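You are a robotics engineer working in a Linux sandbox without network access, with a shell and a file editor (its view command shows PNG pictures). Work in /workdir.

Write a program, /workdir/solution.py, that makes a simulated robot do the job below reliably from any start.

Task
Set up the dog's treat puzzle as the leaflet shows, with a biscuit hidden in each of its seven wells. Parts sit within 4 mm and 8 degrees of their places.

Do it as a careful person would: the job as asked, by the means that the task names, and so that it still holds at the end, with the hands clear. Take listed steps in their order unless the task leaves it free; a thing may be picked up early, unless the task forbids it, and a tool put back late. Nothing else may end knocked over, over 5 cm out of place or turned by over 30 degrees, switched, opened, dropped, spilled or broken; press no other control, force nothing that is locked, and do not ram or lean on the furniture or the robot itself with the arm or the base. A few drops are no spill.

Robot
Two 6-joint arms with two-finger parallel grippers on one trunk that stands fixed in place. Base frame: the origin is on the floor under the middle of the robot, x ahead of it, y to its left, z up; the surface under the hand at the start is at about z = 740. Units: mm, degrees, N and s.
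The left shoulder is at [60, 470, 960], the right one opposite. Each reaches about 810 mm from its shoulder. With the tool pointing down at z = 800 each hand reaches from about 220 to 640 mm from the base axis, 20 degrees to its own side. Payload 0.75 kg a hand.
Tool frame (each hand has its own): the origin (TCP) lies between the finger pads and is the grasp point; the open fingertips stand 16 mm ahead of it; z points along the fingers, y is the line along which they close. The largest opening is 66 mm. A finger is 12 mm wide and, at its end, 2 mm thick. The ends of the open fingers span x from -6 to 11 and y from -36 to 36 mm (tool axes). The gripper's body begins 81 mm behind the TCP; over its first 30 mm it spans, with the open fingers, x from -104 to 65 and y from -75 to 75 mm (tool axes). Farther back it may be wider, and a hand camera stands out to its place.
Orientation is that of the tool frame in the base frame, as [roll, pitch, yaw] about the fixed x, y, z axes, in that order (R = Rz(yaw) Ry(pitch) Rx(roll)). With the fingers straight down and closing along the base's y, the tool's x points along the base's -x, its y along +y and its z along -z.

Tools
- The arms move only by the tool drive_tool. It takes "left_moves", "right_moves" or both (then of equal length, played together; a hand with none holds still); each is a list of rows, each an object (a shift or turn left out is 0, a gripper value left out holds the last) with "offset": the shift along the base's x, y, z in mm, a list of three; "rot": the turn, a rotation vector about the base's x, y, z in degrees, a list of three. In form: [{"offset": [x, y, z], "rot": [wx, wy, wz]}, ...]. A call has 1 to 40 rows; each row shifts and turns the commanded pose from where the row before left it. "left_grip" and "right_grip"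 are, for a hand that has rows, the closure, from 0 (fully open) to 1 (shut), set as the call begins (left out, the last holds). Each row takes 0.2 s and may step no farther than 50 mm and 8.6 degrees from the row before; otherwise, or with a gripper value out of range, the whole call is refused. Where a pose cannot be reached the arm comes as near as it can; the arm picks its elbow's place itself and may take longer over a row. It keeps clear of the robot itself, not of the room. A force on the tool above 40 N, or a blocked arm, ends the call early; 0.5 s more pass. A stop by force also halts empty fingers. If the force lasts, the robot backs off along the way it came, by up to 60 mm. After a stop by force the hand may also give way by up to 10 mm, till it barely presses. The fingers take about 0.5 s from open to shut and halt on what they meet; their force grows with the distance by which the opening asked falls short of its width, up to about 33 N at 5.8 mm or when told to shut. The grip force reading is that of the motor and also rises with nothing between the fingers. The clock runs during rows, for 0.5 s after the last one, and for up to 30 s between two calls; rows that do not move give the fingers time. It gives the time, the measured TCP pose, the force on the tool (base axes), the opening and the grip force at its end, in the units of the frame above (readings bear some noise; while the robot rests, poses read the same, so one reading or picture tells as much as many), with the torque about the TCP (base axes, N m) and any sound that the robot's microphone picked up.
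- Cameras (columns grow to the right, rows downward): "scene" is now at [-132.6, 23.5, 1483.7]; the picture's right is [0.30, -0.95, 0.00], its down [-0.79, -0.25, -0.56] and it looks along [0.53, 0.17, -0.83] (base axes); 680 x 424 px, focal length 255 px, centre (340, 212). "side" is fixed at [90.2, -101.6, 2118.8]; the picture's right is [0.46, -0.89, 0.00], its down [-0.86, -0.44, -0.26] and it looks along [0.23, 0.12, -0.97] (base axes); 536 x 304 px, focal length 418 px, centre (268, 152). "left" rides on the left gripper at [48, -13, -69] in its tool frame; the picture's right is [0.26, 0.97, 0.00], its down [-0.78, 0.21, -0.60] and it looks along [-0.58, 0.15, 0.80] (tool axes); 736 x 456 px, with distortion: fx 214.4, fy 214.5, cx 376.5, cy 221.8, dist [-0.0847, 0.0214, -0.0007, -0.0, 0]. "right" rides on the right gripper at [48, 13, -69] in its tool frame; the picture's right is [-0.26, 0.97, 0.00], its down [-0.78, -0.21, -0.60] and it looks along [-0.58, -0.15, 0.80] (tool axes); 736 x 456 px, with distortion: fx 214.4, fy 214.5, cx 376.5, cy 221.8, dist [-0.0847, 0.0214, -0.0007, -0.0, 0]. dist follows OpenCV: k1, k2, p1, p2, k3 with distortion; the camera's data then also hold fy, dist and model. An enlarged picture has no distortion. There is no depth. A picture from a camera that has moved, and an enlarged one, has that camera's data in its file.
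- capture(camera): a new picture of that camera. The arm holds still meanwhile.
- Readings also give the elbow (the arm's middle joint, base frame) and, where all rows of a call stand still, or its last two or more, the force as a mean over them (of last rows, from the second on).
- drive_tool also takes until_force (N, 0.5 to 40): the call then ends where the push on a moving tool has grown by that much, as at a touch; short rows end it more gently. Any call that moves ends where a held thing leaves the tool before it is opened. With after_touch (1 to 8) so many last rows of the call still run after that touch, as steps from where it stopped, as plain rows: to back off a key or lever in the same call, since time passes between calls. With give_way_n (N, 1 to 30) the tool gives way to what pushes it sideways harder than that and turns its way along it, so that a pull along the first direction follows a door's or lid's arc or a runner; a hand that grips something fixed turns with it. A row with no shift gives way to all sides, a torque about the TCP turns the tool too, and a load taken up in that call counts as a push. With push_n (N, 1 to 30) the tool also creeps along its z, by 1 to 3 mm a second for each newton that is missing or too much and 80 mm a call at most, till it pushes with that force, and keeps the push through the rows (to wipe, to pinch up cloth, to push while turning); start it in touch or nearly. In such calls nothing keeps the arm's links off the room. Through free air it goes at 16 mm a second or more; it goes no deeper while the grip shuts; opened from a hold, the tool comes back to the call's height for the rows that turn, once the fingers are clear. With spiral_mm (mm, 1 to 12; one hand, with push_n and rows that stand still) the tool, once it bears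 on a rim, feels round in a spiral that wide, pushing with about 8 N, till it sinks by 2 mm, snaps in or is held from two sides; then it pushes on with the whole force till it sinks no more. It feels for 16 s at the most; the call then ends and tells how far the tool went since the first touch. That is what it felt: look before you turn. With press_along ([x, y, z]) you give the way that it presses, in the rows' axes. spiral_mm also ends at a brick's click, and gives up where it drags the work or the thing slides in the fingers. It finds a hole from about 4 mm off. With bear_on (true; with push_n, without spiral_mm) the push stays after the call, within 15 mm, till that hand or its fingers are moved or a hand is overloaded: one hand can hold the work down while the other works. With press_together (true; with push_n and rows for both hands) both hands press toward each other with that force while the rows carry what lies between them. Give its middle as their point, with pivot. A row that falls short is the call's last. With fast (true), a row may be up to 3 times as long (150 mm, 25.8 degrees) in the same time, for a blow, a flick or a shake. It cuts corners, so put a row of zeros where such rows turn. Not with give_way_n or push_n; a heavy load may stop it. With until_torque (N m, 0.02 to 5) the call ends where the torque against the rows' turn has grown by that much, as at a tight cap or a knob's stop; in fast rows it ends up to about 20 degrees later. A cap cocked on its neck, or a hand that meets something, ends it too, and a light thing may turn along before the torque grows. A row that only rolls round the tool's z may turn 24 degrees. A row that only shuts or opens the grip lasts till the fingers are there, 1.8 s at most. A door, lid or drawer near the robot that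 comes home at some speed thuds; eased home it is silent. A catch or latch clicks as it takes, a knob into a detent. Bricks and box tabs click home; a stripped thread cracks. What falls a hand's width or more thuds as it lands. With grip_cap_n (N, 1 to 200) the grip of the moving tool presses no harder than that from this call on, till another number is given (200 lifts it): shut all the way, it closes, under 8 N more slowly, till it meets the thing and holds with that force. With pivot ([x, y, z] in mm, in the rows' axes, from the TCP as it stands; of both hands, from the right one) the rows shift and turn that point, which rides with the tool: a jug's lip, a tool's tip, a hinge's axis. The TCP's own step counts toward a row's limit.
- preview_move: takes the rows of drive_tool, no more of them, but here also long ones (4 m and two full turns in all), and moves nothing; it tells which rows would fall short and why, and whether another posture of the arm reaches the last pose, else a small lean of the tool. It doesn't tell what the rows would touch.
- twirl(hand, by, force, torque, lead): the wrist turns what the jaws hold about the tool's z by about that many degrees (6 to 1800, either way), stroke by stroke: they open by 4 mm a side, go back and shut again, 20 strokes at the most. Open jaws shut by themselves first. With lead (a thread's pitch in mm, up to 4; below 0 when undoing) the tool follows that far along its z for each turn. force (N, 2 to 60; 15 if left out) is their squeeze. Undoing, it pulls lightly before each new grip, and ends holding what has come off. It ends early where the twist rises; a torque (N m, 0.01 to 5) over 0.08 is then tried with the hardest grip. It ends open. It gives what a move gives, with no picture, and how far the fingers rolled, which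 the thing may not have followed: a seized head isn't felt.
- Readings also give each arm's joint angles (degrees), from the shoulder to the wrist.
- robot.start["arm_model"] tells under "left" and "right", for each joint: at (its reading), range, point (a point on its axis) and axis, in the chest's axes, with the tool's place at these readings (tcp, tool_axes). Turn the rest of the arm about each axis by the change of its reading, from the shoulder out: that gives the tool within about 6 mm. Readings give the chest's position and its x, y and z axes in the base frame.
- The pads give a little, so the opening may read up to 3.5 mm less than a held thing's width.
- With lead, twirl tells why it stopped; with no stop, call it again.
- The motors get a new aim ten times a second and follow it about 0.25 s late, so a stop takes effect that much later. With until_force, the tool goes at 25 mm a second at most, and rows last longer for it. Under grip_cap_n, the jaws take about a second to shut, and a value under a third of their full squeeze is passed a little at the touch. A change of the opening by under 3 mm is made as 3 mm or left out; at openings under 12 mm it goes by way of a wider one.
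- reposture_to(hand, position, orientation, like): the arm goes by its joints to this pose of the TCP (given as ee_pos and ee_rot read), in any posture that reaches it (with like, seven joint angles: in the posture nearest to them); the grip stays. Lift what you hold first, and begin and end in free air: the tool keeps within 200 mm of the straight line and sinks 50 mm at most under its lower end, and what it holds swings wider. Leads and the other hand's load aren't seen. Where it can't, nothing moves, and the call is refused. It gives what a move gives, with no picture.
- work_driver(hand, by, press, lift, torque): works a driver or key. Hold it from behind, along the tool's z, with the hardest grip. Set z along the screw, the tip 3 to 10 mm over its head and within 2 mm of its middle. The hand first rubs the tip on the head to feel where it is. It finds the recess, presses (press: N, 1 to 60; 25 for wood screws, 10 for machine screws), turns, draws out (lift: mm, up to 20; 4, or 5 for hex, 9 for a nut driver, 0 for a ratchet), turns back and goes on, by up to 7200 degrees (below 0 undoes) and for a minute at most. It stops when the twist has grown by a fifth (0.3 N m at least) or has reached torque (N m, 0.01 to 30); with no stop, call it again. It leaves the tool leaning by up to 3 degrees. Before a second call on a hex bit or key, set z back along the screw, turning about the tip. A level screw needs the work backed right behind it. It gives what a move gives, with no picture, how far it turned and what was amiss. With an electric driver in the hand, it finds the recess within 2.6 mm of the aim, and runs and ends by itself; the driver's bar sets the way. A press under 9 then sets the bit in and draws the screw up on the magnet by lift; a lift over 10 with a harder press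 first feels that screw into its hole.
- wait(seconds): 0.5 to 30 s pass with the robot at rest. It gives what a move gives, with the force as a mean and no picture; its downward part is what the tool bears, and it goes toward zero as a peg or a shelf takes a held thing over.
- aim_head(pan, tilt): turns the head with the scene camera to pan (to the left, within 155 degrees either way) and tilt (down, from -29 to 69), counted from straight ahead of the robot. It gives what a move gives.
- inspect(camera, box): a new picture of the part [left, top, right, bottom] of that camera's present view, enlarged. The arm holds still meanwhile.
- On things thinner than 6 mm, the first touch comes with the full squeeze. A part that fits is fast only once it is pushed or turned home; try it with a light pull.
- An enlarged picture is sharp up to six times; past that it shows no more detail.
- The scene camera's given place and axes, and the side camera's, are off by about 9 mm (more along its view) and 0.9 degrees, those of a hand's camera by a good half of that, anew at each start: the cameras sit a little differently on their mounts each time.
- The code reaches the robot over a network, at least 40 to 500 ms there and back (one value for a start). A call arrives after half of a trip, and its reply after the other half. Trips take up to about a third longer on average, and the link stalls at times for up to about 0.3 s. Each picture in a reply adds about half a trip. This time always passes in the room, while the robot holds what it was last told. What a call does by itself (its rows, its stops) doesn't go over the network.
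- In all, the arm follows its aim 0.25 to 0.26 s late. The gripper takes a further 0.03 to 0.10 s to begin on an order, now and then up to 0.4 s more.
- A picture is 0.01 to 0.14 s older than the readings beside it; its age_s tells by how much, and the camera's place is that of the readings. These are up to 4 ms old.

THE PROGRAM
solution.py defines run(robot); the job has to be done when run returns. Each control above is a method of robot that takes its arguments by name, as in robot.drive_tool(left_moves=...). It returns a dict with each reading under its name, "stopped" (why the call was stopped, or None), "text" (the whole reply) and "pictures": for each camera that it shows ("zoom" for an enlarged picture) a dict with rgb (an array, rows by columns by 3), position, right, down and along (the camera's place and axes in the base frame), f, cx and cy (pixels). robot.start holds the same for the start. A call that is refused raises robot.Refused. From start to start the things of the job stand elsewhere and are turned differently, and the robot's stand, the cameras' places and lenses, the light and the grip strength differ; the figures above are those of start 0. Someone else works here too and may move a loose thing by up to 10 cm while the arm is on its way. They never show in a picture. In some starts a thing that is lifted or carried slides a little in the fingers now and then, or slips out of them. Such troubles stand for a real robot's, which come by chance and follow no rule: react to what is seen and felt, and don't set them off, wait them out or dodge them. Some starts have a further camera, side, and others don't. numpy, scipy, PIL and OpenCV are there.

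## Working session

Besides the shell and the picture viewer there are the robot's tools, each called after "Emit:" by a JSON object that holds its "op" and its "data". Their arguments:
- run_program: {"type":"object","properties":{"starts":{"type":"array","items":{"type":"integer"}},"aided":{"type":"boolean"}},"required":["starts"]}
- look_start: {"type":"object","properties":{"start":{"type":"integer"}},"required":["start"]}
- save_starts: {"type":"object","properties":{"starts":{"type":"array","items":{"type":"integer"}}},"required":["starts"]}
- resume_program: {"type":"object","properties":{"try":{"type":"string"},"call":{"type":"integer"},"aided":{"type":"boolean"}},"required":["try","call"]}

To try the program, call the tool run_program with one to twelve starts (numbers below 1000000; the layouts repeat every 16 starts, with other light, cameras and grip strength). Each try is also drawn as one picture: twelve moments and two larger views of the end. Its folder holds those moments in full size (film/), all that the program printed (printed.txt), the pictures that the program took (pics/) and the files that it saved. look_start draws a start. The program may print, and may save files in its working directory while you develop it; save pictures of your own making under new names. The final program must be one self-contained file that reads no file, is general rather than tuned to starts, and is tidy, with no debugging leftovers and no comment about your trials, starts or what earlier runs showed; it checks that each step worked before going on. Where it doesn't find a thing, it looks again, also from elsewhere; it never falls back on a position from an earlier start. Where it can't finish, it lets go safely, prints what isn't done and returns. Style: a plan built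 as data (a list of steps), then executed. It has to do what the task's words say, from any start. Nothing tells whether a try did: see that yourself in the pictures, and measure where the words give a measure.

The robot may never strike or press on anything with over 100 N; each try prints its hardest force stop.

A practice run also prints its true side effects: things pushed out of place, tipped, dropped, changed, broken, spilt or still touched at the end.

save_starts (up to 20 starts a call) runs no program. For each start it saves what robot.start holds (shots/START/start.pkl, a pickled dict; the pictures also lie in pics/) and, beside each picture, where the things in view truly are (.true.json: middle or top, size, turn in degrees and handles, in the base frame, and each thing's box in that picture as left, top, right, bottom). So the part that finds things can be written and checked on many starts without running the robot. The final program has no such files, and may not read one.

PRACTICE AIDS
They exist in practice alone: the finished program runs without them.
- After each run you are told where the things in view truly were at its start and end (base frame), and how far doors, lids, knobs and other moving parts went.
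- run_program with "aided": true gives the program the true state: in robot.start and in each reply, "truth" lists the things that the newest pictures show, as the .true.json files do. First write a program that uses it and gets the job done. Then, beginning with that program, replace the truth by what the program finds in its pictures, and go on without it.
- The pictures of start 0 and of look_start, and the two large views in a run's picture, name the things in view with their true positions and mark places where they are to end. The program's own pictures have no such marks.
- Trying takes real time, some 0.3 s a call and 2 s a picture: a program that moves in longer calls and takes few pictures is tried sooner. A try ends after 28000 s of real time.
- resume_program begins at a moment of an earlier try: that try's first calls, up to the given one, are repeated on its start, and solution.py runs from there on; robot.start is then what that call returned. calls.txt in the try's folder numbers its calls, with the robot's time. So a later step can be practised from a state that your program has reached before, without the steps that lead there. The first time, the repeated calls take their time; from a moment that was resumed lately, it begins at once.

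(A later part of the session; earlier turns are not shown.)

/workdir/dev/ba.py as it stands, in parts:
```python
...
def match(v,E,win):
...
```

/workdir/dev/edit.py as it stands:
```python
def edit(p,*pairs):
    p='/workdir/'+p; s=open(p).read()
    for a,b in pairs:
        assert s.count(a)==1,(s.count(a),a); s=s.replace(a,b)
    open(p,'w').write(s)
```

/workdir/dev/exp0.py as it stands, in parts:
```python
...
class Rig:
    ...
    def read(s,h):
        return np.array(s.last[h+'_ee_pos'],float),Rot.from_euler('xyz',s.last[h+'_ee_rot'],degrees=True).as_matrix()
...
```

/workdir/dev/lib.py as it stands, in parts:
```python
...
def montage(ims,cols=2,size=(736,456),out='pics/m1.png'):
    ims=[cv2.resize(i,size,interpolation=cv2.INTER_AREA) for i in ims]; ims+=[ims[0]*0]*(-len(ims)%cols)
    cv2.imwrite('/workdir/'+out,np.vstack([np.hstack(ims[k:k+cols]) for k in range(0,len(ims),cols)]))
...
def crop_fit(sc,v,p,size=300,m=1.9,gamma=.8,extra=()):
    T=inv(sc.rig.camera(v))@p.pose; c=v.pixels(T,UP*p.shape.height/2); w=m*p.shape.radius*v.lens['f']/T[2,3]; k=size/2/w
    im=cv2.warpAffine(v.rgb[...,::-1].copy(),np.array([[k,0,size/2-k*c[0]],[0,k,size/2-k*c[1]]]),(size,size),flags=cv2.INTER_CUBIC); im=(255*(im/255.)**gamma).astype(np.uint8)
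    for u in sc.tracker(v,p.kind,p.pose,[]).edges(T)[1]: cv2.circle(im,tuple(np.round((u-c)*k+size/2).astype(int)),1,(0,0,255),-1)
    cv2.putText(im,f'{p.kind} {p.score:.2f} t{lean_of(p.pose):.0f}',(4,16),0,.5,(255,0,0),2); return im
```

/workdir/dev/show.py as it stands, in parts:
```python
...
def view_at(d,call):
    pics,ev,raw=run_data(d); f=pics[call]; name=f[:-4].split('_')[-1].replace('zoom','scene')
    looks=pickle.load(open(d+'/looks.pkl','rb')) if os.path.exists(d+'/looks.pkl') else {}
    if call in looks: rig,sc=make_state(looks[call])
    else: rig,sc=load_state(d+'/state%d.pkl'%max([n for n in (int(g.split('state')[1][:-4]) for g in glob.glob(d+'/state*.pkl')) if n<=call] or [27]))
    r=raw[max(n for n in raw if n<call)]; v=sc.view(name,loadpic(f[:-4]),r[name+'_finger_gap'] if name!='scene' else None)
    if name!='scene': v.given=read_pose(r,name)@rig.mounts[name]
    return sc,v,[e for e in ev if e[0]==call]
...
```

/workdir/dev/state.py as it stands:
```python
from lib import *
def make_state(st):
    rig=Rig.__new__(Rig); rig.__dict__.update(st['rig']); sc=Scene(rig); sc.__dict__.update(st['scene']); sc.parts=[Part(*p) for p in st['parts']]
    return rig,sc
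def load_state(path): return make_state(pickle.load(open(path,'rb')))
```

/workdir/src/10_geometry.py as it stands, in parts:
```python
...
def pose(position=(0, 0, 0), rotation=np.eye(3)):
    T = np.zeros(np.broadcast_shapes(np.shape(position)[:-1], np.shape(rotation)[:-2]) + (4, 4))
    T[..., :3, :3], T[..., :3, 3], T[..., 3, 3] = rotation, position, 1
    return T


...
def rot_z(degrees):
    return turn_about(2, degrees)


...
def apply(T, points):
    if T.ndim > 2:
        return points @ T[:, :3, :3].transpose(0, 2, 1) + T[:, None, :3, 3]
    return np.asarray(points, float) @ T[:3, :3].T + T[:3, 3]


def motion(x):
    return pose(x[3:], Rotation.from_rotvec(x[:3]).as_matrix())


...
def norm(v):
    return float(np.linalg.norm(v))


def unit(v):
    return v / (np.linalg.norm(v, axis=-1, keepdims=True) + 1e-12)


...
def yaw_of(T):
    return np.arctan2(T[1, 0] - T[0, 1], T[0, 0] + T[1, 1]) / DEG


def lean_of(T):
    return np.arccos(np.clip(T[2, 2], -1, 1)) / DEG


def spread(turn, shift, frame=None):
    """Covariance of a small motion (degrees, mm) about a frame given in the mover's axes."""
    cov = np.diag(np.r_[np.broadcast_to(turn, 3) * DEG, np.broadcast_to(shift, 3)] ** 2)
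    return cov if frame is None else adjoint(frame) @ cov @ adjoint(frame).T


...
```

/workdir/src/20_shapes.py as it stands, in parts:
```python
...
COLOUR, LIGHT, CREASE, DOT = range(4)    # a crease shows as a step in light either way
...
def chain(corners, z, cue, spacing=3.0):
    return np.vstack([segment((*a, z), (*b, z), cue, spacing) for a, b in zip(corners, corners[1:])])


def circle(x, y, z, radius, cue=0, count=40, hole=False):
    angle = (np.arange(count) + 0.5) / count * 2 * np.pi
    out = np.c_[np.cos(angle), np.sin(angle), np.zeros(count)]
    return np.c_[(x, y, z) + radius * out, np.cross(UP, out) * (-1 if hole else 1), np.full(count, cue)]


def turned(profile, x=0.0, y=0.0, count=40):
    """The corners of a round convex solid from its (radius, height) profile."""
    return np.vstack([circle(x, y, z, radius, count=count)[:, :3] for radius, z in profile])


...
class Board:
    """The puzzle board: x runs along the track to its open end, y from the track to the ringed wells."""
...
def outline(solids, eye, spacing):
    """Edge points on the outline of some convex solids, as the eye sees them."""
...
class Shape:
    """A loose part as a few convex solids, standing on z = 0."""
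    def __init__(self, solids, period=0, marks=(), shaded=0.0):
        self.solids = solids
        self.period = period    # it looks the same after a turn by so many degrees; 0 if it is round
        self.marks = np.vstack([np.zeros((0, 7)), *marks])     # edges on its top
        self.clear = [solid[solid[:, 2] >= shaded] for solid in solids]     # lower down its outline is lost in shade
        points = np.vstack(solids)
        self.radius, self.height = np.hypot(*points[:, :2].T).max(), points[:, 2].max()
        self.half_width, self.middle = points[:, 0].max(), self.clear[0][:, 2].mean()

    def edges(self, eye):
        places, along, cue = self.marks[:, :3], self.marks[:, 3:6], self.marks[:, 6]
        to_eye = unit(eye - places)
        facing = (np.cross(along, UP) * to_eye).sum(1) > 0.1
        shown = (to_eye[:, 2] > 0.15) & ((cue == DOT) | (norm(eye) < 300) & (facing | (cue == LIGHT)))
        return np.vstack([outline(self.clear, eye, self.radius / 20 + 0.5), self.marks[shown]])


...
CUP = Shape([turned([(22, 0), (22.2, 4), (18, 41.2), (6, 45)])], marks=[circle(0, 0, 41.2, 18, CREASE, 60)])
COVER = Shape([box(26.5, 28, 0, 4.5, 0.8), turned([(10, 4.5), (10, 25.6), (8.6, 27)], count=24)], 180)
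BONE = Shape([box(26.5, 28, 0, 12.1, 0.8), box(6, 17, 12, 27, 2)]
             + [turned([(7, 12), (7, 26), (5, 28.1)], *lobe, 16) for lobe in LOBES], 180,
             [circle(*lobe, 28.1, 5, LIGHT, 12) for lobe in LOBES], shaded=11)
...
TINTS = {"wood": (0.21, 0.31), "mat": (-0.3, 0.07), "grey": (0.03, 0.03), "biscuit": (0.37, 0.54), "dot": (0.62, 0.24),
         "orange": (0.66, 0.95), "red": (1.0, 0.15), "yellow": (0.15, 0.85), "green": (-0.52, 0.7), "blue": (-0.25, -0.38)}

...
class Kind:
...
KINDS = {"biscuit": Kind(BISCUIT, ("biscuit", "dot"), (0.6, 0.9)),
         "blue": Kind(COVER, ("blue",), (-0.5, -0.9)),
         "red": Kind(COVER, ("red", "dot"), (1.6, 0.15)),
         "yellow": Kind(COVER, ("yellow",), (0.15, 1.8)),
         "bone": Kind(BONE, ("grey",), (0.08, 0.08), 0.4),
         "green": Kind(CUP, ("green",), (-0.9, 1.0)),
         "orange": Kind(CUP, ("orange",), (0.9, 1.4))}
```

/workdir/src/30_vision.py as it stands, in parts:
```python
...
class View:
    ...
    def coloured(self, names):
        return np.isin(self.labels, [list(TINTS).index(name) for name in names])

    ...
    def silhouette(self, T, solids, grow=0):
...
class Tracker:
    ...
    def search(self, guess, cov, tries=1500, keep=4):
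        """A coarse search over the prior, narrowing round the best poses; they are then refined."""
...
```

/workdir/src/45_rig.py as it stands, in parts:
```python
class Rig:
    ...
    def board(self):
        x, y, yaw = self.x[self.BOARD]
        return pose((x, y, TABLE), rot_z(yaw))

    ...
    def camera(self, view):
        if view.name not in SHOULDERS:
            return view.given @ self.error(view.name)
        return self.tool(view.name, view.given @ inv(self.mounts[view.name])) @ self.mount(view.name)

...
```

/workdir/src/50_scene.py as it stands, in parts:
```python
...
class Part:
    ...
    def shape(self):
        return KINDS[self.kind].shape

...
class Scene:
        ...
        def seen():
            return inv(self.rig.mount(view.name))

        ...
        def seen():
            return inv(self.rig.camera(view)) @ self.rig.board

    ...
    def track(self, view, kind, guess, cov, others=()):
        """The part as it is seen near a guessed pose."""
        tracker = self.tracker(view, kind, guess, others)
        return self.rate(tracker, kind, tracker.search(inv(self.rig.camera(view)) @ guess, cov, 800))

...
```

```bash
cd /workdir && grep -h "track bone" runs/013_start[013567]/dev.txt | sed -E 's/ +/ /g' | awk 'NR<18 || NR>30' | cut -c1-110 | head -45; python3 dev/show.py 013_start5:487 013_start5:491 013_start5:495 013_start5:507 013_start0:291 013_start0:296:0 013_start1:420:0 013_start7:350
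```

```text
[273] track bone 0.60 at [-320.4 -14.6 9.4] lean 2.8 yaw -2.1 true [-321.3 -12.4 6.9] tilt 0 yaw -2
[277] track bone 0.40 at [ -7.1 -147.5 17.4] lean 1.7 yaw 89.7 true [ -6.6 -147.9 15.9] tilt 2 yaw -90
[277] track bone 0.41 at [ -6.6 -147.4 17.7] lean 3.7 yaw 89.8 true [ -6.6 -147.9 15.9] tilt 2 yaw -90
[286] track bone 0.83 at [ -2.4 -146.2 -0.3] lean 0.0 yaw -89.6 true [ -3.5 -146. -0.1] tilt 0 yaw -90
[290] track bone 0.56 at [ 76.6 -40.3 50.8] lean 4.6 yaw -0.2 true [ 76.3 -40.3 50. ] tilt 2 yaw -1
[293] track bone 0.70 at [ 81.5 -42.3 28.1] lean 2.2 yaw -0.2 true [ 81.3 -43.4 27.9] tilt 0 yaw -1
[296] track bone 0.65 at [ 82.1 -42.9 27.6] lean 0.0 yaw 0.2 true [ 81.3 -43.4 27.9] tilt 0 yaw 0
[296] track bone 0.70 at [ 82. -43.8 29.1] lean 0.3 yaw 0.0 true [ 81.3 -43.4 27.9] tilt 0 yaw 0
[391] track bone 0.97 at [ 82. -42.5 27.1] lean 0.2 yaw 0.1 true [ 81.3 -43.4 27.9] tilt 0 yaw 0
[396] track bone 0.59 at [-290.2 66.5 9.2] lean 3.3 yaw -24.0 true [-289.9 67.1 6.9] tilt 0 yaw -23
[401] track bone 0.57 at [ -18.4 -137.3 19.3] lean 1.5 yaw 87.4 true [ -15.4 -137.8 16.9] tilt 3 yaw 88
[410] track bone 0.79 at [ -18.1 -138.9 -0.1] lean 0.0 yaw 89.9 true [ -17.4 -138.7 -0.1] tilt 0 yaw -90
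[414] track bone 0.54 at [ 77. -39.3 51.5] lean 3.6 yaw -0.0 true [ 78.4 -37.4 51. ] tilt 2 yaw 0
[417] track bone 0.67 at [ 81.6 -43. 28.7] lean 1.4 yaw 0.1 true [ 82.3 -43.4 27.9] tilt 0 yaw 0
[420] track bone 0.54 at [ 81.6 -43.9 27.5] lean 0.1 yaw 0.3 true [ 82.3 -43.4 27.9] tilt 0 yaw 0
[420] track bone 0.64 at [ 81.1 -44. 29.4] lean 2.2 yaw 0.2 true [ 82.3 -43.4 27.9] tilt 0 yaw 0
[500] track bone 0.97 at [ 81.9 -43. 27.1] lean 0.1 yaw -0.0 true [ 82.3 -43.4 27.9] tilt 0 yaw 0
[493] track bone 0.49 at [ 82.5 -41.2 42.3] lean 2.4 yaw 0.2 true [ 82.4 -34.4 43. ] tilt 3 yaw 0
[495] track bone 0.52 at [ 80.9 -41.4 34.2] lean 1.1 yaw 0.1 true [ 81.4 -35.4 34. ] tilt 2 yaw 0
[500] track bone 0.53 at [ 80.7 -41.1 33.6] lean 0.6 yaw -0.2 true [ 81.4 -34.4 34. ] tilt 2 yaw 0
[504] track bone 0.52 at [ 81.7 -42. 33.8] lean 0.6 yaw -0.1 true [ 82.4 -35.4 34. ] tilt 2 yaw 0
[507] track bone 0.53 at [ 80.3 -43.2 33.5] lean 0.8 yaw 0.1 true [ 80.4 -37.4 34. ] tilt 2 yaw 0
[510] track bone 0.52 at [ 80.9 -42.1 33.4] lean 1.1 yaw -0.1 true [ 81.4 -36.4 34. ] tilt 2 yaw 0
[513] track bone 0.52 at [ 81. -42.1 33.4] lean 1.5 yaw 0.7 true [ 81.4 -36.4 34. ] tilt 2 yaw 1
[516] track bone 0.52 at [ 79.8 -42.2 33. ] lean 2.0 yaw 0.6 true [ 80.4 -36.4 33. ] tilt 2 yaw 1
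[519] track bone 0.52 at [ 82. -42.2 33.1] lean 2.2 yaw -0.2 true [ 82.4 -36.4 34. ] tilt 2 yaw 0
[526] track bone 0.52 at [ 79.8 -41.9 32.9] lean 2.3 yaw -0.0 true [ 80.4 -36.4 33. ] tilt 3 yaw 0
[530] track bone 0.53 at [ 80. -43.1 32.8] lean 2.5 yaw 0.1 true [ 80.3 -38.4 33. ] tilt 3 yaw 0
[537] track bone 0.54 at [ 80.6 -42.3 32.9] lean 2.6 yaw -0.3 true [ 81.4 -37.4 33. ] tilt 3 yaw 0
[544] track bone 0.53 at [ 81.3 -42.6 32.4] lean 3.2 yaw -0.6 true [ 82.4 -37.4 33. ] tilt 4 yaw 0
[549] track bone 0.53 at [-381.2 90.2 28.5] lean 7.9 yaw -8.7 true [-382.5 91.7 27.9] tilt 7 yaw -8
[557] track bone 0.67 at [-382.7 89.5 0.9] lean 0.1 yaw -2.4 true [-383.5 87.7 -0.1] tilt 0 yaw -2
[561] track bone 0.46 at [ 82.6 -41.7 48.9] lean 1.6 yaw -0.3 true [ 82.3 -40.4 49. ] tilt 1 yaw 0
[565] track bone 0.58 at [ 79.2 -44.5 28.5] lean 1.5 yaw 0.1 true [ 79.3 -43.4 27.9] tilt 0 yaw 1
[568] track bone 0.65 at [ 79.6 -43.3 27.1] lean 0.1 yaw 0.3 true [ 79.3 -42.4 27.9] tilt 0 yaw 1
[568] track bone 0.72 at [ 79.8 -44.1 28.3] lean 0.7 yaw 0.2 true [ 79.3 -42.4 27.9] tilt 0 yaw 1
[652] track bone 0.89 at [ 79.3 -43.1 27.1] lean 0.1 yaw 0.4 true [ 79.3 -42.4 27.9] tilt 0 yaw 1
[484] track bone 0.62 at [-281.9 108.9 9.5] lean 3.7 yaw 31.5 true [-282.8 109.3 6.9] tilt 0 yaw 32
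[489] track bone 0.47 at [ -69.5 -147.8 18.7] lean 1.0 yaw 82.5 true [ -66.7 -149. 18.9] tilt 3 yaw 83
[498] track bone 0.86 at [ -68.7 -149.1 -0.9] lean 0.2 yaw 82.6 true [ -66.8 -150. -0.1] tilt 0 yaw 83
[502] track bone 0.55 at [ 78.5 -39. 54.2] lean 4.8 yaw -0.3 true [ 79. -37.9 53. ] tilt 2 yaw 0
[507] track bone 0.58 at [ 78.6 -40.8 41.9] lean 4.7 yaw -0.2 true [ 79.7 -40. 41. ] tilt 1 yaw 0
[509] track bone 0.66 at [ 80.9 -43.6 29.1] lean 3.8 yaw -0.2 true [ 81.3 -43.2 27.9] tilt 0 yaw 0
[512] track bone 0.74 at [ 81.2 -42.8 27.5] lean 0.0 yaw -0.5 true [ 81.3 -43.2 27.9] tilt 0 yaw 0
[512] track bone 0.78 at [ 81.2 -43. 28.3] lean 0.2 yaw -0.5 true [ 81.3 -43.2 27.9] tilt 0 yaw 0Traceback (most recent call last):
  File "/workdir/dev/show.py", line 21, in <module>
    d,call,*k=a.split(':'); d='runs/'+d; sc,v,ev=view_at(d,int(call)); ev=[e for e in ev if e[2]!='board']
                                                 ~~~~~~~^^^^^^^^^^^^^
  File "/workdir/dev/show.py", line 11, in view_at
    pics,ev,raw=run_data(d); f=pics[call]; name=f[:-4].split('_')[-1].replace('zoom','scene')
                               ~~~~^^^^^^
KeyError: 291
```

View /workdir/pics/m1.png

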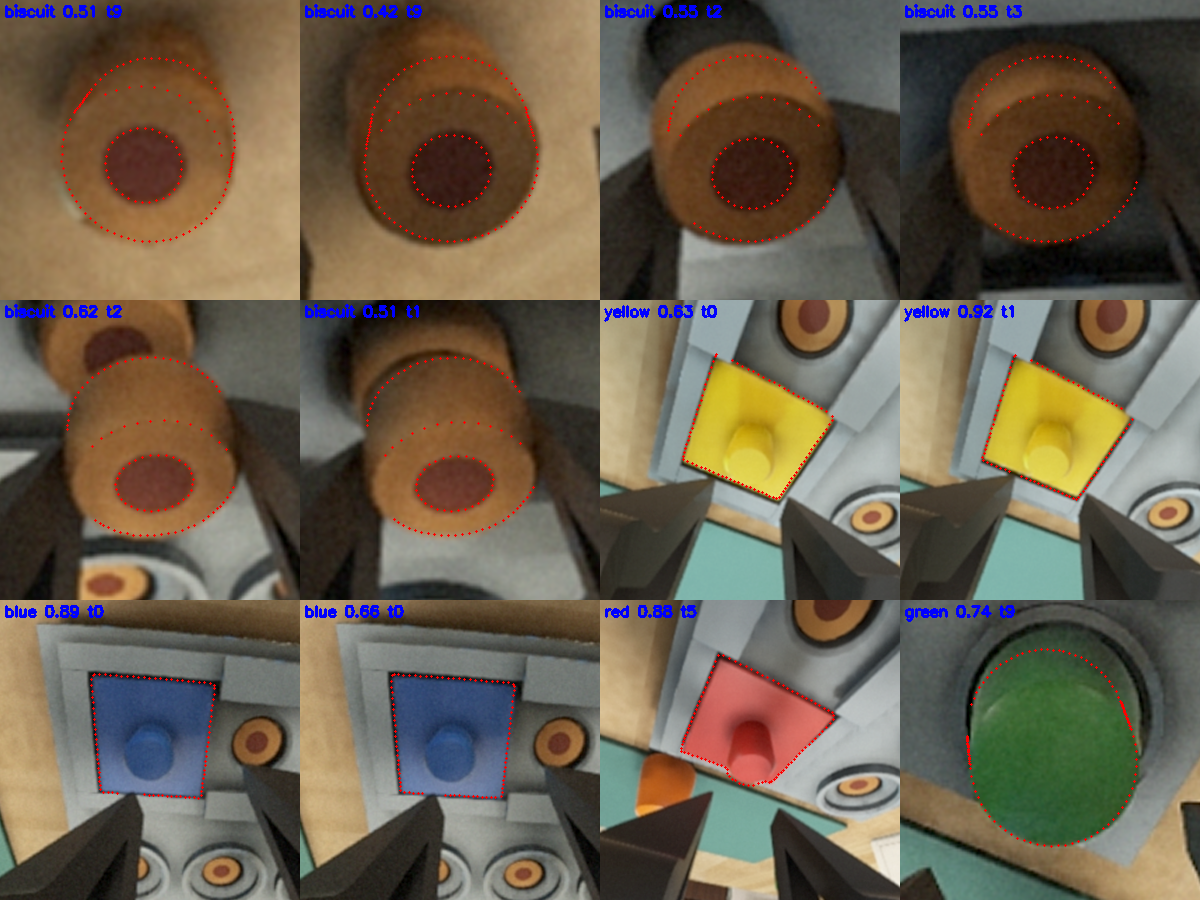

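```bash
cd /workdir && python3 dev/show.py 013_start5:487 013_start5:491 013_start5:495 013_start5:507 013_start0:290 013_start0:277:0 013_start1:414 013_start5:561
```

```text
(no output)
```

View /workdir/pics/m1.png

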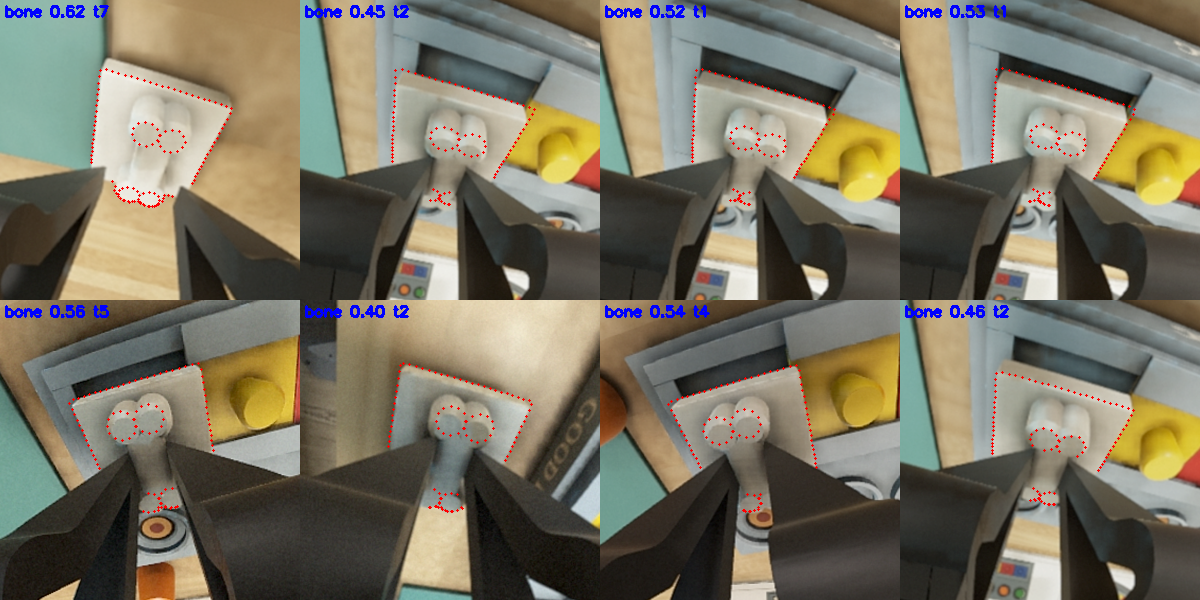

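```bash
cd /workdir
cat > dev/bench.py <<'EOF'
"""cases of logged hand views with truth; bench(kinds) prints errors per phase"""
from show import *
num=r'\[\s*(-?[\d.]+)\s+(-?[\d.]+)\s+(-?[\d.]+)\s*\]'
pat=re.compile(r'\[(\d+)\]\s+track (\w+) ([\d.]+) at '+num+r' lean ([\d.]+) yaw (-?[\d.]+)(?: true '+num+r' tilt (\d+))?')
def cases(dirs):
    out=[]
    for d in dirs:
        L=open(d+'/dev.txt').read().split('\n'); held=False; seen=set()
        for i,l in enumerate(L):
            if 'TOOK (' in l: held=True
            if re.search(r' gap [1-9]|SETBACK',l): held=False
            m=pat.match(l)
            if not m or not m[9] or int(m[1]) in seen: continue
            seen.add(int(m[1])); true=np.array([float(m[k]) for k in (9,10,11)])-[0,0,.5]
            on=abs(true[0])<130 and abs(true[1])<88
            out.append(dict(d=d,call=int(m[1]),kind=m[2],true=true,tilt=int(m[12]),phase=('held' if held else 'seat' if on else 'pick')+('' if on or not held else '-table')))
    return out
def setup(c):
    sc,v,ev=view_at(c['d'],c['call'])
    if v.name=='scene': return None
    B=[b for b in ev if b[2]=='board']; e=[e for e in ev if e[2]==c['kind']][-1]
    W=sc.rig.board@inv(B[-1][3]) if B else sc.rig.camera(v)
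    sc.rig.camera=lambda view: W
    P=inv(sc.rig.board)@W@e[3]; h=KINDS[c['kind']].shape.height/2
    if c['tilt']<=2: P=pose(P[:3,3],rot_z(yaw_of(P)))
    P[:3,3]+=c['true']+UP*h-apply(P,UP*h)
    return sc,v,sc.rig.board@P
def bench(C,cov=lambda c:spread((3,3,3 if KINDS[c['kind']].shape.period else .01),2.5),worst=4,save=None):
    rng=np.random.default_rng(1); R=[]
    for c in C:
        s=setup(c)
        if s is None: continue
        sc,v,P=s; g=P@motion(rng.normal(size=6)*np.sqrt(np.diag(cov(c)))*.6)
        others=[p for p in sc.placed if norm((p.pose-P)[:3,3])>10]
        p=sc.track(v,c['kind'],g,cov(c),others); h=p.shape.height/2
        e=apply(inv(sc.rig.board)@p.pose,UP*h)-apply(inv(sc.rig.board)@P,UP*h)
        R.append((c,p.score,e,lean_of(p.pose)-c['tilt'],sc,v,p))
    for key in sorted({(r[0]['kind'],r[0]['phase']) for r in R}):
        S=[r for r in R if (r[0]['kind'],r[0]['phase'])==key]; E=np.array([r[2] for r in S]); s=np.array([r[1] for r in S]); l=np.array([r[3] for r in S])
        print(f"{key[0]:8}{key[1]:11}{len(S):4} score {s.mean():.2f} min {s.min():.2f} err {E.mean(0).round(1)} sd {E.std(0).round(1)} max {np.linalg.norm(E[:,:2],axis=1).max():.1f} lean {l.mean():.1f} max {np.abs(l).max():.1f}")
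    if save:
        R.sort(key=save); montage([crop_fit(*r[4:]) for r in R[:8]],4,(300,300)); print([(r[0]['d'][-1],r[0]['call'],r[2].round(1).tolist()) for r in R[:8]])
    return R
ALL=cases(sorted(glob.glob(os.environ.get('RUNS','runs/013_start?'))))
if __name__=='__main__':
    bench([c for c in ALL if c['kind'] in sys.argv[1:]],save=lambda r:r[1])
EOF
(python3 dev/bench.py bone blue red yellow > /tmp/b1.txt &  python3 dev/bench.py biscuit green orange > /tmp/b2.txt; wait); cat /tmp/b1.txt /tmp/b2.txt
```

```text
blue    held         16 score 0.87 min 0.80 err [0.  0.5 0.5] sd [0.5 0.7 0.8] max 1.7 lean 0.5 max 5.0
blue    held-table    3 score 0.87 min 0.77 err [0.7 0.5 1. ] sd [0.9 0.2 2. ] max 2.0 lean 0.1 max 0.4
blue    pick         10 score 0.92 min 0.64 err [-0.1  0.7  1.3] sd [0.9 0.8 1.9] max 2.5 lean -0.1 max 5.3
blue    seat         46 score 0.83 min 0.47 err [-0.2  0.   1. ] sd [0.5 0.8 0.9] max 2.4 lean 1.7 max 4.7
bone    held         29 score 0.55 min 0.45 err [-0.2 -1.8  0.8] sd [0.5 1.5 0.7] max 6.1 lean 0.6 max 4.3
bone    held-table    6 score 0.54 min 0.40 err [-1.7  0.2  1.6] sd [1.3 1.3 1.2] max 3.4 lean -0.7 max 2.4
bone    pick         12 score 0.71 min 0.57 err [0.  0.2 0.9] sd [0.9 1.1 1. ] max 2.6 lean 0.9 max 2.5
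bone    seat          6 score 0.71 min 0.62 err [ 0.  -0.4  1. ] sd [0.4 0.6 0.5] max 1.5 lean 1.1 max 2.6
red     held         25 score 0.83 min 0.69 err [ 0.  -0.1  0.2] sd [0.8 0.7 0.8] max 2.0 lean -0.4 max 4.9
red     pick          7 score 0.94 min 0.82 err [-0.4  1.3 -0.1] sd [0.5 0.7 1.3] max 2.9 lean 0.8 max 1.3
red     seat         45 score 0.85 min 0.42 err [-0.2  0.2  1.2] sd [0.5 1.  1.2] max 2.4 lean 1.3 max 4.0
yellow  held         67 score 0.76 min 0.34 err [0.5 0.1 0.3] sd [1.2 1.  1.2] max 6.3 lean -0.6 max 7.9
yellow  held-table    1 score 0.60 min 0.60 err [-1.6  0.1  0.5] sd [0. 0. 0.] max 1.6 lean -1.3 max 1.3
yellow  pick          8 score 0.91 min 0.86 err [-0.2  0.8  0.2] sd [1.1 1.1 1. ] max 2.4 lean 1.2 max 3.9
yellow  seat         86 score 0.75 min 0.17 err [-0.4  0.4  1.7] sd [1.  1.  1.6] max 5.7 lean 1.7 max 11.9
[('6', 466, [-0.3, 1.3, 0.9]), ('6', 383, [-1.1, -0.7, 1.3]), ('6', 304, [-0.4, 1.0, 1.1]), ('6', 335, [-0.5, 0.7, 0.0]), ('0', 255, [0.4, -0.9, 0.6]), ('6', 427, [-0.4, 0.8, 0.8]), ('2', 427, [-0.4, 0.6, 1.2]), ('2', 472, [-2.4, 1.3, 0.5])]bash:  4849 Killed                     python3 dev/bench.py biscuit green orange > /tmp/b2.txt
```

```bash
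cd /workdir && free -m | head -2 && python3 - <<'EOF'
import sys; sys.path.insert(0,'dev')
from edit import edit
edit('dev/bench.py',("lean_of(p.pose)-c['tilt'],sc,v,p))","lean_of(p.pose)-c['tilt'],crop_fit(sc,v,p)))"),("[crop_fit(*r[4:]) for r in R[:8]]","[r[4] for r in R[:8]]"))
EOF
cat > dev/t5.py <<'EOF'
from bench import *
T={}; lab={}
for c in ALL[::2]:
    s=setup(c)
    if s is None: continue
    sc,v,P=s; k=c['kind']
    if k=='biscuit' and c['phase']=='held' and c['call']%2: continue
    inside=v.silhouette(inv(sc.rig.camera(v))@P,KINDS[k].shape.solids[:2],-5)&~v.blocked
    if c['phase']=='seat' and k in('blue','red','yellow','biscuit'): inside&=v.silhouette(inv(sc.rig.camera(v))@P,[box(20,18,4,5)] if k!='biscuit' else [turned([(11,14),(11,15)])])
    if inside.sum()<50: continue
    t=v.tint[inside]; T.setdefault(k,[]).append(t[np.random.default_rng(0).integers(len(t),size=200)])
    lab.setdefault(k,[]).append(v.coloured(KINDS[k].tints)[inside].mean())
pickle.dump(T,open('/tmp/tints.pkl','wb'))
im=np.full((700,800,3),255,np.uint8); col=dict(biscuit=(40,90,150),blue=(255,0,0),red=(0,0,255),yellow=(0,210,210),bone=(90,90,90),green=(0,160,0),orange=(0,140,255))
for k,v in T.items():
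    print(k,len(v),'fill pct',np.percentile(lab[k],[0,5,25,50]).round(2),'tint pct',np.percentile(np.vstack(v),[2,20,50,80,98],axis=0).T.round(2).tolist())
    for t in np.vstack(v)[::5]: cv2.circle(im,(int(300+200*t[0]),int(480-200*t[1])),1,col[k],-1)
for n,t in TINTS.items(): cv2.circle(im,(int(300+200*t[0]),int(480-200*t[1])),5,(0,0,0),2); cv2.putText(im,n,(int(308+200*t[0]),int(480-200*t[1])),0,.45,(0,0,0),1)
cv2.imwrite('pics/m1.png',im)
EOF
python3 dev/t5.py
```

```text
               total        used        free      shared  buff/cache   available
Mem:            3984         321        3652          13         232        3663
biscuit 125 fill pct [0.35 0.64 0.96 1.  ] tint pct [[0.26, 0.39, 0.45, 0.58, 0.7], [0.15, 0.3, 0.49, 0.55, 0.62]]
blue 38 fill pct [0.81 0.81 0.93 0.99] tint pct [[-0.57, -0.42, -0.32, -0.23, -0.02], [-0.65, -0.56, -0.5, -0.43, -0.03]]
red 38 fill pct [0.94 0.94 1.   1.  ] tint pct [[0.63, 0.98, 1.12, 1.25, 1.51], [-0.02, 0.09, 0.14, 0.18, 0.24]]
yellow 80 fill pct [0.14 0.16 0.53 0.72] tint pct [[0.13, 0.2, 0.27, 0.32, 0.37], [0.85, 1.15, 1.35, 1.55, 1.96]]
bone 27 fill pct [0.6  0.79 0.89 0.98] tint pct [[-0.03, 0.05, 0.08, 0.11, 0.14], [0.03, 0.06, 0.1, 0.14, 0.19]]
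green 29 fill pct [0.71 0.84 0.89 0.96] tint pct [[-0.75, -0.63, -0.53, -0.4, -0.11], [0.33, 0.55, 0.65, 0.73, 0.82]]
orange 27 fill pct [0.34 0.63 0.81 0.85] tint pct [[0.43, 0.59, 0.68, 0.75, 0.91], [0.26, 0.67, 0.87, 1.02, 1.24]]
```

View /workdir/pics/m1.png

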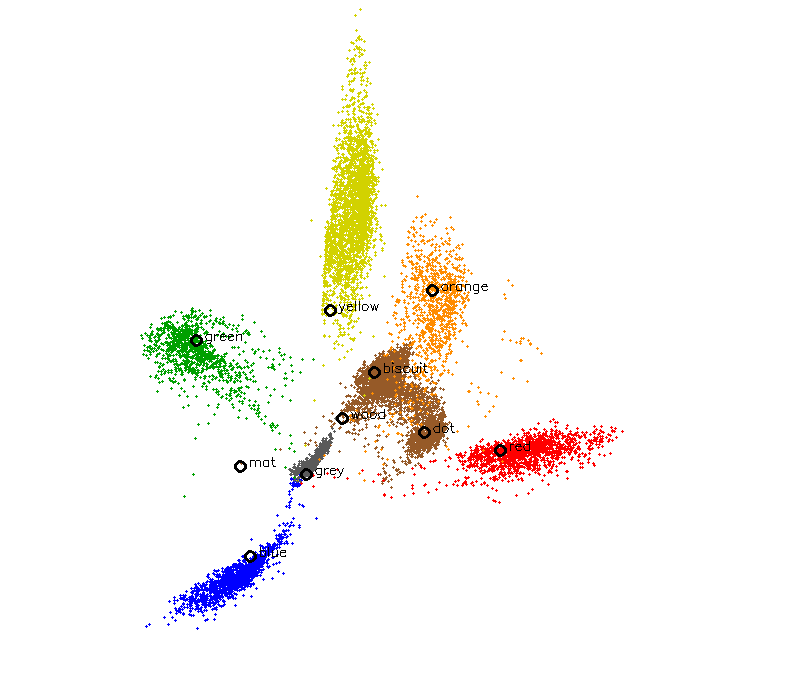

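```bash
cd /workdir && python3 - <<'EOF'
import sys; sys.path.insert(0,'dev')
from edit import edit
edit('src/20_shapes.py',
('''"orange": (0.66, 0.95), "red": (1.0, 0.15), "yellow": (0.15, 0.85), "green": (-0.52, 0.7), "blue": (-0.25, -0.38)}''',
 '''"orange": (0.66, 0.9), "deep orange": (0.72, 1.3), "yellow": (0.15, 0.85), "deep yellow": (0.25, 1.3),
         "red": (1.0, 0.15), "green": (-0.52, 0.7), "blue": (-0.25, -0.38)}'''),
('("yellow",), (0.15, 1.8)','("yellow", "deep yellow"), (0.2, 2.1)'),
('Kind(CUP, ("orange",)','Kind(CUP, ("orange", "deep orange")'),
)
EOF
cat > dev/t6.py <<'EOF'
from bench import *
import bench as B
v=sys.argv[1]
def edges(self, eye):
    places, along, cue = self.marks[:, :3], self.marks[:, 3:6], self.marks[:, 6]
    to_eye = unit(eye - places); near=norm(eye) < 300
    facing = (np.cross(along, UP) * to_eye).sum(1) > 0.1
    shown = (to_eye[:, 2] > 0.15) & ((cue == DOT) | near & (facing | (cue == LIGHT)))
    return np.vstack([outline(self.solids if near and 'f' in v else self.clear, eye, self.radius / 20 + 0.5), self.marks[shown]])
Shape.edges=edges
if 'c' in v:
    x,y=26.2,27.7; BONE.marks=np.vstack([BONE.marks,chain([(-x,-y),(x,-y),(x,y),(-x,y),(-x,-y)],11.8,CREASE,2.0)])
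if 'k' in v:
    COVER.marks=circle(0,0,26.5,9.4,CREASE,60)
print(v); bench([c for c in ALL if c['kind'] in sys.argv[2:] and (c['kind']=='bone' or c['call']%2)],save=lambda r:-norm(r[2]))
EOF
(python3 dev/t6.py fc bone > /tmp/b1.txt & python3 dev/t6.py f bone > /tmp/b2.txt; wait); cat /tmp/b1.txt /tmp/b2.txt; (python3 dev/t6.py k blue red yellow > /tmp/b1.txt & python3 dev/t6.py x blue red yellow > /tmp/b2.txt; wait); cat /tmp/b1.txt /tmp/b2.txt
```

```text
fc
bone    held         29 score 0.70 min 0.59 err [-0.3 -0.7  0.4] sd [0.5 0.9 0.4] max 2.0 lean 0.5 max 3.8
bone    held-table    6 score 0.59 min 0.48 err [-0.1  0.9  1.2] sd [0.7 0.6 0.5] max 1.7 lean -0.3 max 1.9
bone    pick         12 score 0.71 min 0.53 err [0.2 0.7 0.6] sd [0.8 0.9 0.7] max 2.4 lean 0.7 max 2.6
bone    seat          6 score 0.71 min 0.65 err [ 0.1 -0.3  1. ] sd [0.4 0.7 0.5] max 1.8 lean 1.2 max 2.7
[('7', 265, [-0.9, 1.5, 2.2]), ('7', 260, [-0.6, 2.3, 0.4]), ('5', 557, [0.8, 1.8, 1.4]), ('3', 337, [1.3, 1.4, 1.1]), ('5', 568, [-0.0, -1.8, 1.1]), ('3', 354, [0.5, -0.3, 2.1]), ('5', 516, [-0.8, -1.7, 1.0]), ('5', 549, [0.2, 1.7, 1.3])]
f
bone    held         29 score 0.70 min 0.58 err [-0.3 -0.5  0.4] sd [0.5 0.9 0.4] max 2.0 lean 0.1 max 2.5
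bone    held-table    6 score 0.64 min 0.50 err [-0.2  0.8  1.3] sd [0.7 0.6 0.5] max 1.8 lean -0.6 max 2.4
bone    pick         12 score 0.71 min 0.52 err [-0.1  0.7  0.6] sd [0.8 0.9 0.8] max 2.5 lean 0.9 max 4.0
bone    seat          6 score 0.71 min 0.58 err [0.1 0.5 0.6] sd [0.4 0.3 0.4] max 1.0 lean 1.1 max 2.5
[('7', 265, [-0.9, 1.4, 2.2]), ('6', 498, [-2.3, 1.0, -0.5]), ('5', 557, [0.8, 1.9, 1.5]), ('5', 549, [0.2, 1.7, 1.3]), ('7', 282, [-0.0, 2.0, -0.8]), ('5', 487, [0.6, 1.6, 1.2]), ('7', 260, [-0.5, 1.8, 0.8]), ('5', 516, [-0.7, -1.6, 0.9])]
k
blue    held          9 score 0.82 min 0.73 err [0.2 0.5 0.3] sd [0.5 0.8 0.6] max 1.8 lean -0.1 max 1.1
blue    held-table    2 score 0.77 min 0.73 err [0.7 0.8 1.9] sd [1.3 0.1 1.6] max 2.1 lean 0.8 max 1.5
blue    pick          5 score 0.90 min 0.83 err [-0.5  0.2  0.5] sd [0.9 0.7 0.6] max 1.8 lean 0.9 max 1.3
blue    seat         32 score 0.79 min 0.59 err [0.1 0.9 0.4] sd [0.4 1.  0.9] max 4.1 lean 1.9 max 5.2
red     held         10 score 0.79 min 0.70 err [-0.3 -0.3  0.5] sd [0.5 0.5 0.6] max 1.8 lean -0.8 max 5.6
red     pick          2 score 0.88 min 0.82 err [0.4 1.  0.4] sd [0.  0.7 0.8] max 1.8 lean 1.0 max 1.5
red     seat         28 score 0.83 min 0.75 err [-0.1  0.6  0.7] sd [0.4 0.6 1.2] max 1.6 lean 1.9 max 3.5
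yellow  held         38 score 0.80 min 0.59 err [0.2 0.3 0.4] sd [0.5 0.9 1.1] max 2.7 lean -0.2 max 5.0
yellow  pick          3 score 0.88 min 0.84 err [-0.5  0.6  0.2] sd [0.6 0.5 0.9] max 1.4 lean 1.4 max 1.7
yellow  seat         32 score 0.81 min 0.72 err [-0.3 -0.   0.8] sd [0.8 1.9 1.6] max 4.9 lean 2.3 max 5.3
[('3', 319, [-1.1, -4.8, 0.7]), ('1', 391, [-1.8, -4.0, -1.2]), ('6', 479, [-0.5, -4.3, 1.2]), ('2', 487, [-2.5, -0.0, 3.6]), ('0', 175, [0.0, 4.1, -1.5]), ('7', 255, [-1.3, -3.8, 1.1]), ('0', 149, [1.9, 0.9, 3.5]), ('2', 529, [0.9, -0.0, 3.7])]
x
blue    held          9 score 0.87 min 0.77 err [0.1 0.4 0.1] sd [0.5 0.7 0.4] max 1.7 lean 0.3 max 2.3
blue    held-table    2 score 0.85 min 0.79 err [0.6 0.5 1.8] sd [1.2 0.4 1.8] max 2.0 lean 1.0 max 1.1
blue    pick          5 score 0.96 min 0.95 err [-0.5  0.2  0.1] sd [1.  0.6 0.5] max 2.0 lean 0.7 max 1.3
blue    seat         32 score 0.82 min 0.49 err [-0.   0.5  0.6] sd [0.5 1.1 0.8] max 3.8 lean 1.6 max 4.9
red     held         10 score 0.83 min 0.73 err [-0.4 -0.3  0.5] sd [0.8 0.5 0.5] max 2.2 lean -1.1 max 5.5
red     pick          2 score 0.96 min 0.95 err [0.3 1.  0.7] sd [0.1 0.8 1.1] max 1.8 lean 0.3 max 0.3
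red     seat         28 score 0.86 min 0.50 err [-0.2  0.3  0.8] sd [0.4 0.7 1.1] max 1.6 lean 1.6 max 3.3
yellow  held         38 score 0.86 min 0.69 err [0.3 0.1 0.2] sd [0.5 1.1 1.2] max 3.1 lean -0.6 max 7.0
yellow  pick          3 score 0.92 min 0.87 err [-0.5  0.6 -0.3] sd [0.6 0.6 0.6] max 1.6 lean 0.9 max 0.9
yellow  seat         32 score 0.83 min 0.60 err [-0.4  0.2  1.2] sd [0.8 1.1 1.6] max 3.1 lean 2.2 max 4.9
[('6', 427, [1.8, 2.5, -4.1]), ('3', 275, [-0.1, 0.3, 4.2]), ('2', 487, [-2.1, -0.1, 3.5]), ('0', 149, [1.8, 0.9, 3.5]), ('0', 175, [0.5, 3.8, 0.5]), ('2', 529, [1.1, -0.3, 3.6]), ('7', 231, [-0.9, 1.0, 3.4]), ('2', 385, [1.1, -0.4, 3.0])]
```

```bash
cd /workdir && python3 - <<'EOF'
import sys; sys.path.insert(0,'dev')
from edit import edit
edit('src/20_shapes.py',
('''# lower down its outline is lost in shade''','''# from afar, what is lower is lost in shade'''),
('''        to_eye = unit(eye - places)
''','''        to_eye, near = unit(eye - places), norm(eye) < 300
'''),
('''((cue == DOT) | (norm(eye) < 300) & (facing | (cue == LIGHT)))''','''((cue == DOT) | near & (facing | (cue == LIGHT)))'''),
('''outline(self.clear, eye, self.radius / 20 + 0.5)''','''outline(self.solids if near else self.clear, eye, self.radius / 20 + 0.5)'''))
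EOF
awk -F'[][]' '$2>=315 && $2<=322' runs/013_start1/dev.txt | grep -v "board 0" | cut -c1-170 | sed -E 's/ +/ /g'
cat > dev/t7.py <<'EOF'
from bench import *
R={}
for c in ALL:
    if c['phase']!='seat' or c['kind'] not in sys.argv[1:]: continue
    if KINDS[c['kind']].shape is COVER and c['true'][0]<70: continue
    s=setup(c)
    if s is None: continue
    sc,v,P=s; k=c['kind']; sh=KINDS[k].shape; L=inv(sc.rig.board)@P
    pl=min(Board.TRACK_WELLS+Board.RING_WELLS if not sh.period else [Board.ENTRY],key=lambda w:norm(L[:2,3]-w))
    seat=pose((*pl,9.7 if k=='biscuit' else 27),rot_z(0)); turn=2 if sh.period else .01
    others=[p for p in sc.placed if norm((p.pose-P)[:3,3])>20]
    flat=sc.track(v,k,sc.rig.board@seat,spread((.3,.3,turn),(2,1.2,2.5)),others)
    free=sc.track(v,k,sc.rig.board@seat,spread((6,6,turn),(3.5,3,3)),others)
    F,G=inv(sc.rig.board)@flat.pose,inv(sc.rig.board)@free.pose
    row=(flat.score,free.score-flat.score,F[2,3]-seat[2,3],G[2,3]-seat[2,3],lean_of(G),norm((F-seat)[:2,3]))
    if abs(c['true'][2]-seat[2,3])<1 and c['tilt']<2: R.setdefault(sh,[k]).append(row)
    else: print('NOT',c['d'][-1],c['call'],k,c['true'],c['tilt'],np.round(row,2))
for r in R.values(): print(r[0],len(r)-1,'flat gain zflat zfree lean off\n',np.percentile(r[1:],[0,10,50,90,100],axis=0).round(2))
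EOF
(python3 dev/t7.py bone blue red yellow > /tmp/b1.txt & python3 dev/t7.py biscuit green orange > /tmp/b2.txt; wait); cat /tmp/b1.txt /tmp/b2.txt
```

```text
[315] move left [ 1.4 -0.6 1.6 -1.2 -0.6 0.3] -> [ 0.6 -1.9 0. 0.5 0.2 0. ] F [-5.2 7. 2.6]
[316] move left [ -2.5 4.9 -15.4 0.6 0.5 -0. ] -> [ 1.2 -2. 4.5 0.2 0.2 0.1] F [-1. 1.1 5.9]
[317] track red 0.74 at [ 81.2 -43.1 31.3] lean 1.3 yaw -0.1 true [ 83.3 -41.5 31.5] tilt 8 yaw 1
[318] move left [-1.3 2. -4.9 0.9 -1. 0.1] -> [ 1.3 -2.3 4.3 0.5 -1.3 0.5] F [ 3.2 -1.9 9.2]
[319] track red 0.69 at [ 81.4 -42.8 31. ] lean 0.7 yaw -0.2 true [ 83.3 -41.5 31.5] tilt 8 yaw 1
[319] FIT red True 9
[320] gap 27 -> 27.0 force 0.1 moved [-1.4 2.1 -4.4]
[321] follow left [ 397. -132.6 832.2] -> [-1. -0.4 0.1 0.1 -0.1 -0.3] q [-58. 60. 42. -14. 47. 23.]
[322] track red 0.49 at [ 84.4 -42.5 27.2] lean 0.1 yaw 0.1 true [ 82.3 -42.4 31.5] tilt 8 yaw 1
[322] track red 0.88 at [ 82.8 -43.1 32.3] lean 5.0 yaw -0.2 true [ 82.3 -42.4 31.5] tilt 8 yaw 1
[322] SEAT red None
[322] STEP 9 put red to (80.3, -43.0) t 812 cpu 90 real 986
[322] TAKE red 0.91 at [ 82.8 -43.1 32.3] lean 5.0 yaw -0.2 right tilt 0 cost 0.0 final True
NOT 1 322 red [ 82.3 -42.4  31. ] 8 [0.67 0.2  3.91 5.34 4.97 2.2 ]
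NOT 1 326 red [ 82.3 -42.4  31. ] 8 [0.78 0.08 2.41 2.77 5.25 3.7 ]
NOT 1 328 red [ 82.3 -42.4  31. ] 8 [0.73 0.14 1.71 2.82 4.97 3.55]
blue 60 flat gain zflat zfree lean off
 [[ 0.76 -0.02 -1.44  0.37  0.04  0.11]
 [ 0.8   0.01  1.63  1.26  0.97  0.37]
 [ 0.85  0.04  2.65  2.55  2.02  1.09]
 [ 0.92  0.08  3.42  3.62  4.1   2.11]
 [ 0.97  0.12  3.98  3.95  6.14  3.6 ]]
bone 6 flat gain zflat zfree lean off
 [[ 0.68 -0.14  0.58  0.35  0.33  0.89]
 [ 0.69 -0.07  0.69  0.48  0.35  0.96]
 [ 0.74  0.    0.97  0.85  0.55  1.23]
 [ 0.79  0.02  1.38  1.58  2.62  1.56]
 [ 0.8   0.02  1.45  1.61  3.52  1.76]]
NOT 2 250 biscuit [ 28.  -43.   15.1] 40 [0.44 0.05 2.05 2.49 3.89 1.34]
biscuit 57 flat gain zflat zfree lean off
 [[ 0.48 -0.01 -0.68 -1.92  0.71  0.16]
 [ 0.66  0.    0.22 -0.68  1.38  0.44]
 [ 0.75  0.04  0.87  0.37  3.23  1.02]
 [ 0.84  0.09  2.14  2.09  4.8   1.42]
 [ 0.89  0.14  8.72  7.03  6.94  2.6 ]]
green 22 flat gain zflat zfree lean off
 [[ 0.58  0.02 -1.54 -2.49  0.51  0.29]
 [ 0.6   0.06 -1.08 -1.63  0.96  0.56]
 [ 0.65  0.11 -0.12 -0.32  2.03  1.18]
 [ 0.76  0.2   1.45  0.63  2.7   1.64]
 [ 0.79  0.29  2.4   0.99  3.3   2.03]]
```

```bash
cd /workdir && for d in runs/013_start?; do grep -B1 -E "FIT (blue|red|yellow|bone) True" $d/dev.txt | grep track; done | sed -E 's/ +/ /g; s/.*at \[ ?//; s/\]//g; s/\[//g' | awk '{printf "%s/%s(%s/%s) ", $3,$5,$11,$13}'; echo; cat > dev/t8.py <<'EOF'
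from bench import *
COVER.marks=circle(0,0,26.5,9.4,CREASE,60); ims=[]
for d,call in (('1',317),('1',322),('1',326),('2',487),('0',149),('3',319),('5',318),('7',255)):
    c=[c for c in ALL if c['d'][-1]==d and c['call']==call][0]; sc,v,P=setup(c)
    p=sc.track(v,c['kind'],pose(P[:3,3],rot_z(yaw_of(P))),spread((6,6,2),3),[q for q in sc.placed if norm((q.pose-P)[:3,3])>20]); ims.append(crop_fit(sc,v,p,m=1.3)); print(c['true'],c['tilt'],(inv(sc.rig.board)@p.pose)[:3,3])
montage(ims,4,(300,300))
EOF
python3 dev/t8.py
```

```text
30.6/0.2(29.5/0) 27.7/1.9(28.5/0) 28.9/1.3(29.5/0) 28.1/2.2(27.9/0) 28.9/1.1(28.5/0) 31./0.7(31.5/8) 29.4/2.1(29.5/3) 30.1/1.3(30.5/2) 28.7/1.4(27.9/0) 28.4/0.2(28.5/2) 28.4/1.4(28.5/1) 30.5/1.9(31.5/1) 27.2/0.9(28.5/1) 29.7/3.6(28.5/2) 30.8/2.1(30.5/4) 28.6/0.5(28.5/1) 29.2/0.4(29.5/3) 29./1.8(29.5/2) 30.2/4.3(28.9/1) 28.6/2.4(29.5/2) 28.7/1.5(29.5/3) 30.9/1.3(28.5/2) 29./3.3(29.5/2) 26.8/0.8(28.5/0) 28.9/0.7(29.5/2) 30./1.5(29.5/4) 28.3/3.5(29.5/2) 28.8/2.3(29.5/2) 28.5/4.3(29.5/2) 27.6/1.3(28.5/1) 29.3/0.5(28.5/2) 28.5/1.5(27.9/0) 31.3/1.3(31.5/1) 30.1/1.0(29.5/0) 28.4/2.2(28.5/1) 30.3/2.1(30.5/3) 29.4/1.2(30.5/1) 31.1/1.9(30.5/5) 29.1/3.8(27.9/0) 28.9/1.5(28.5/1) 28.1/1.9(28.5/0) 27.6/1.1(28.5/0) 28.3/3.9(27.9/0) 
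[ 83.3 -41.5  31. ] 8 [ 83.41 -42.85  31.43]
[ 82.3 -42.4  31. ] 8 [ 84.03 -42.84  31.23]
[ 82.3 -42.4  31. ] 8 [ 83.99 -42.35  29.75]
[ 64.3 -43.1  27. ] 0 [ 61.66 -42.9   30.45]
[  -4.6 -149.9   23. ] 5 [  -3.86 -149.96   26.53]
[ 24. -43.  27.] 0 [ 23.38 -46.3   27.83]
[ 80. -43.  27.] 0 [ 79.42 -43.34  30.85]
[ 27.6 -44.   27. ] 0 [ 26.2  -46.57  28.56]
```

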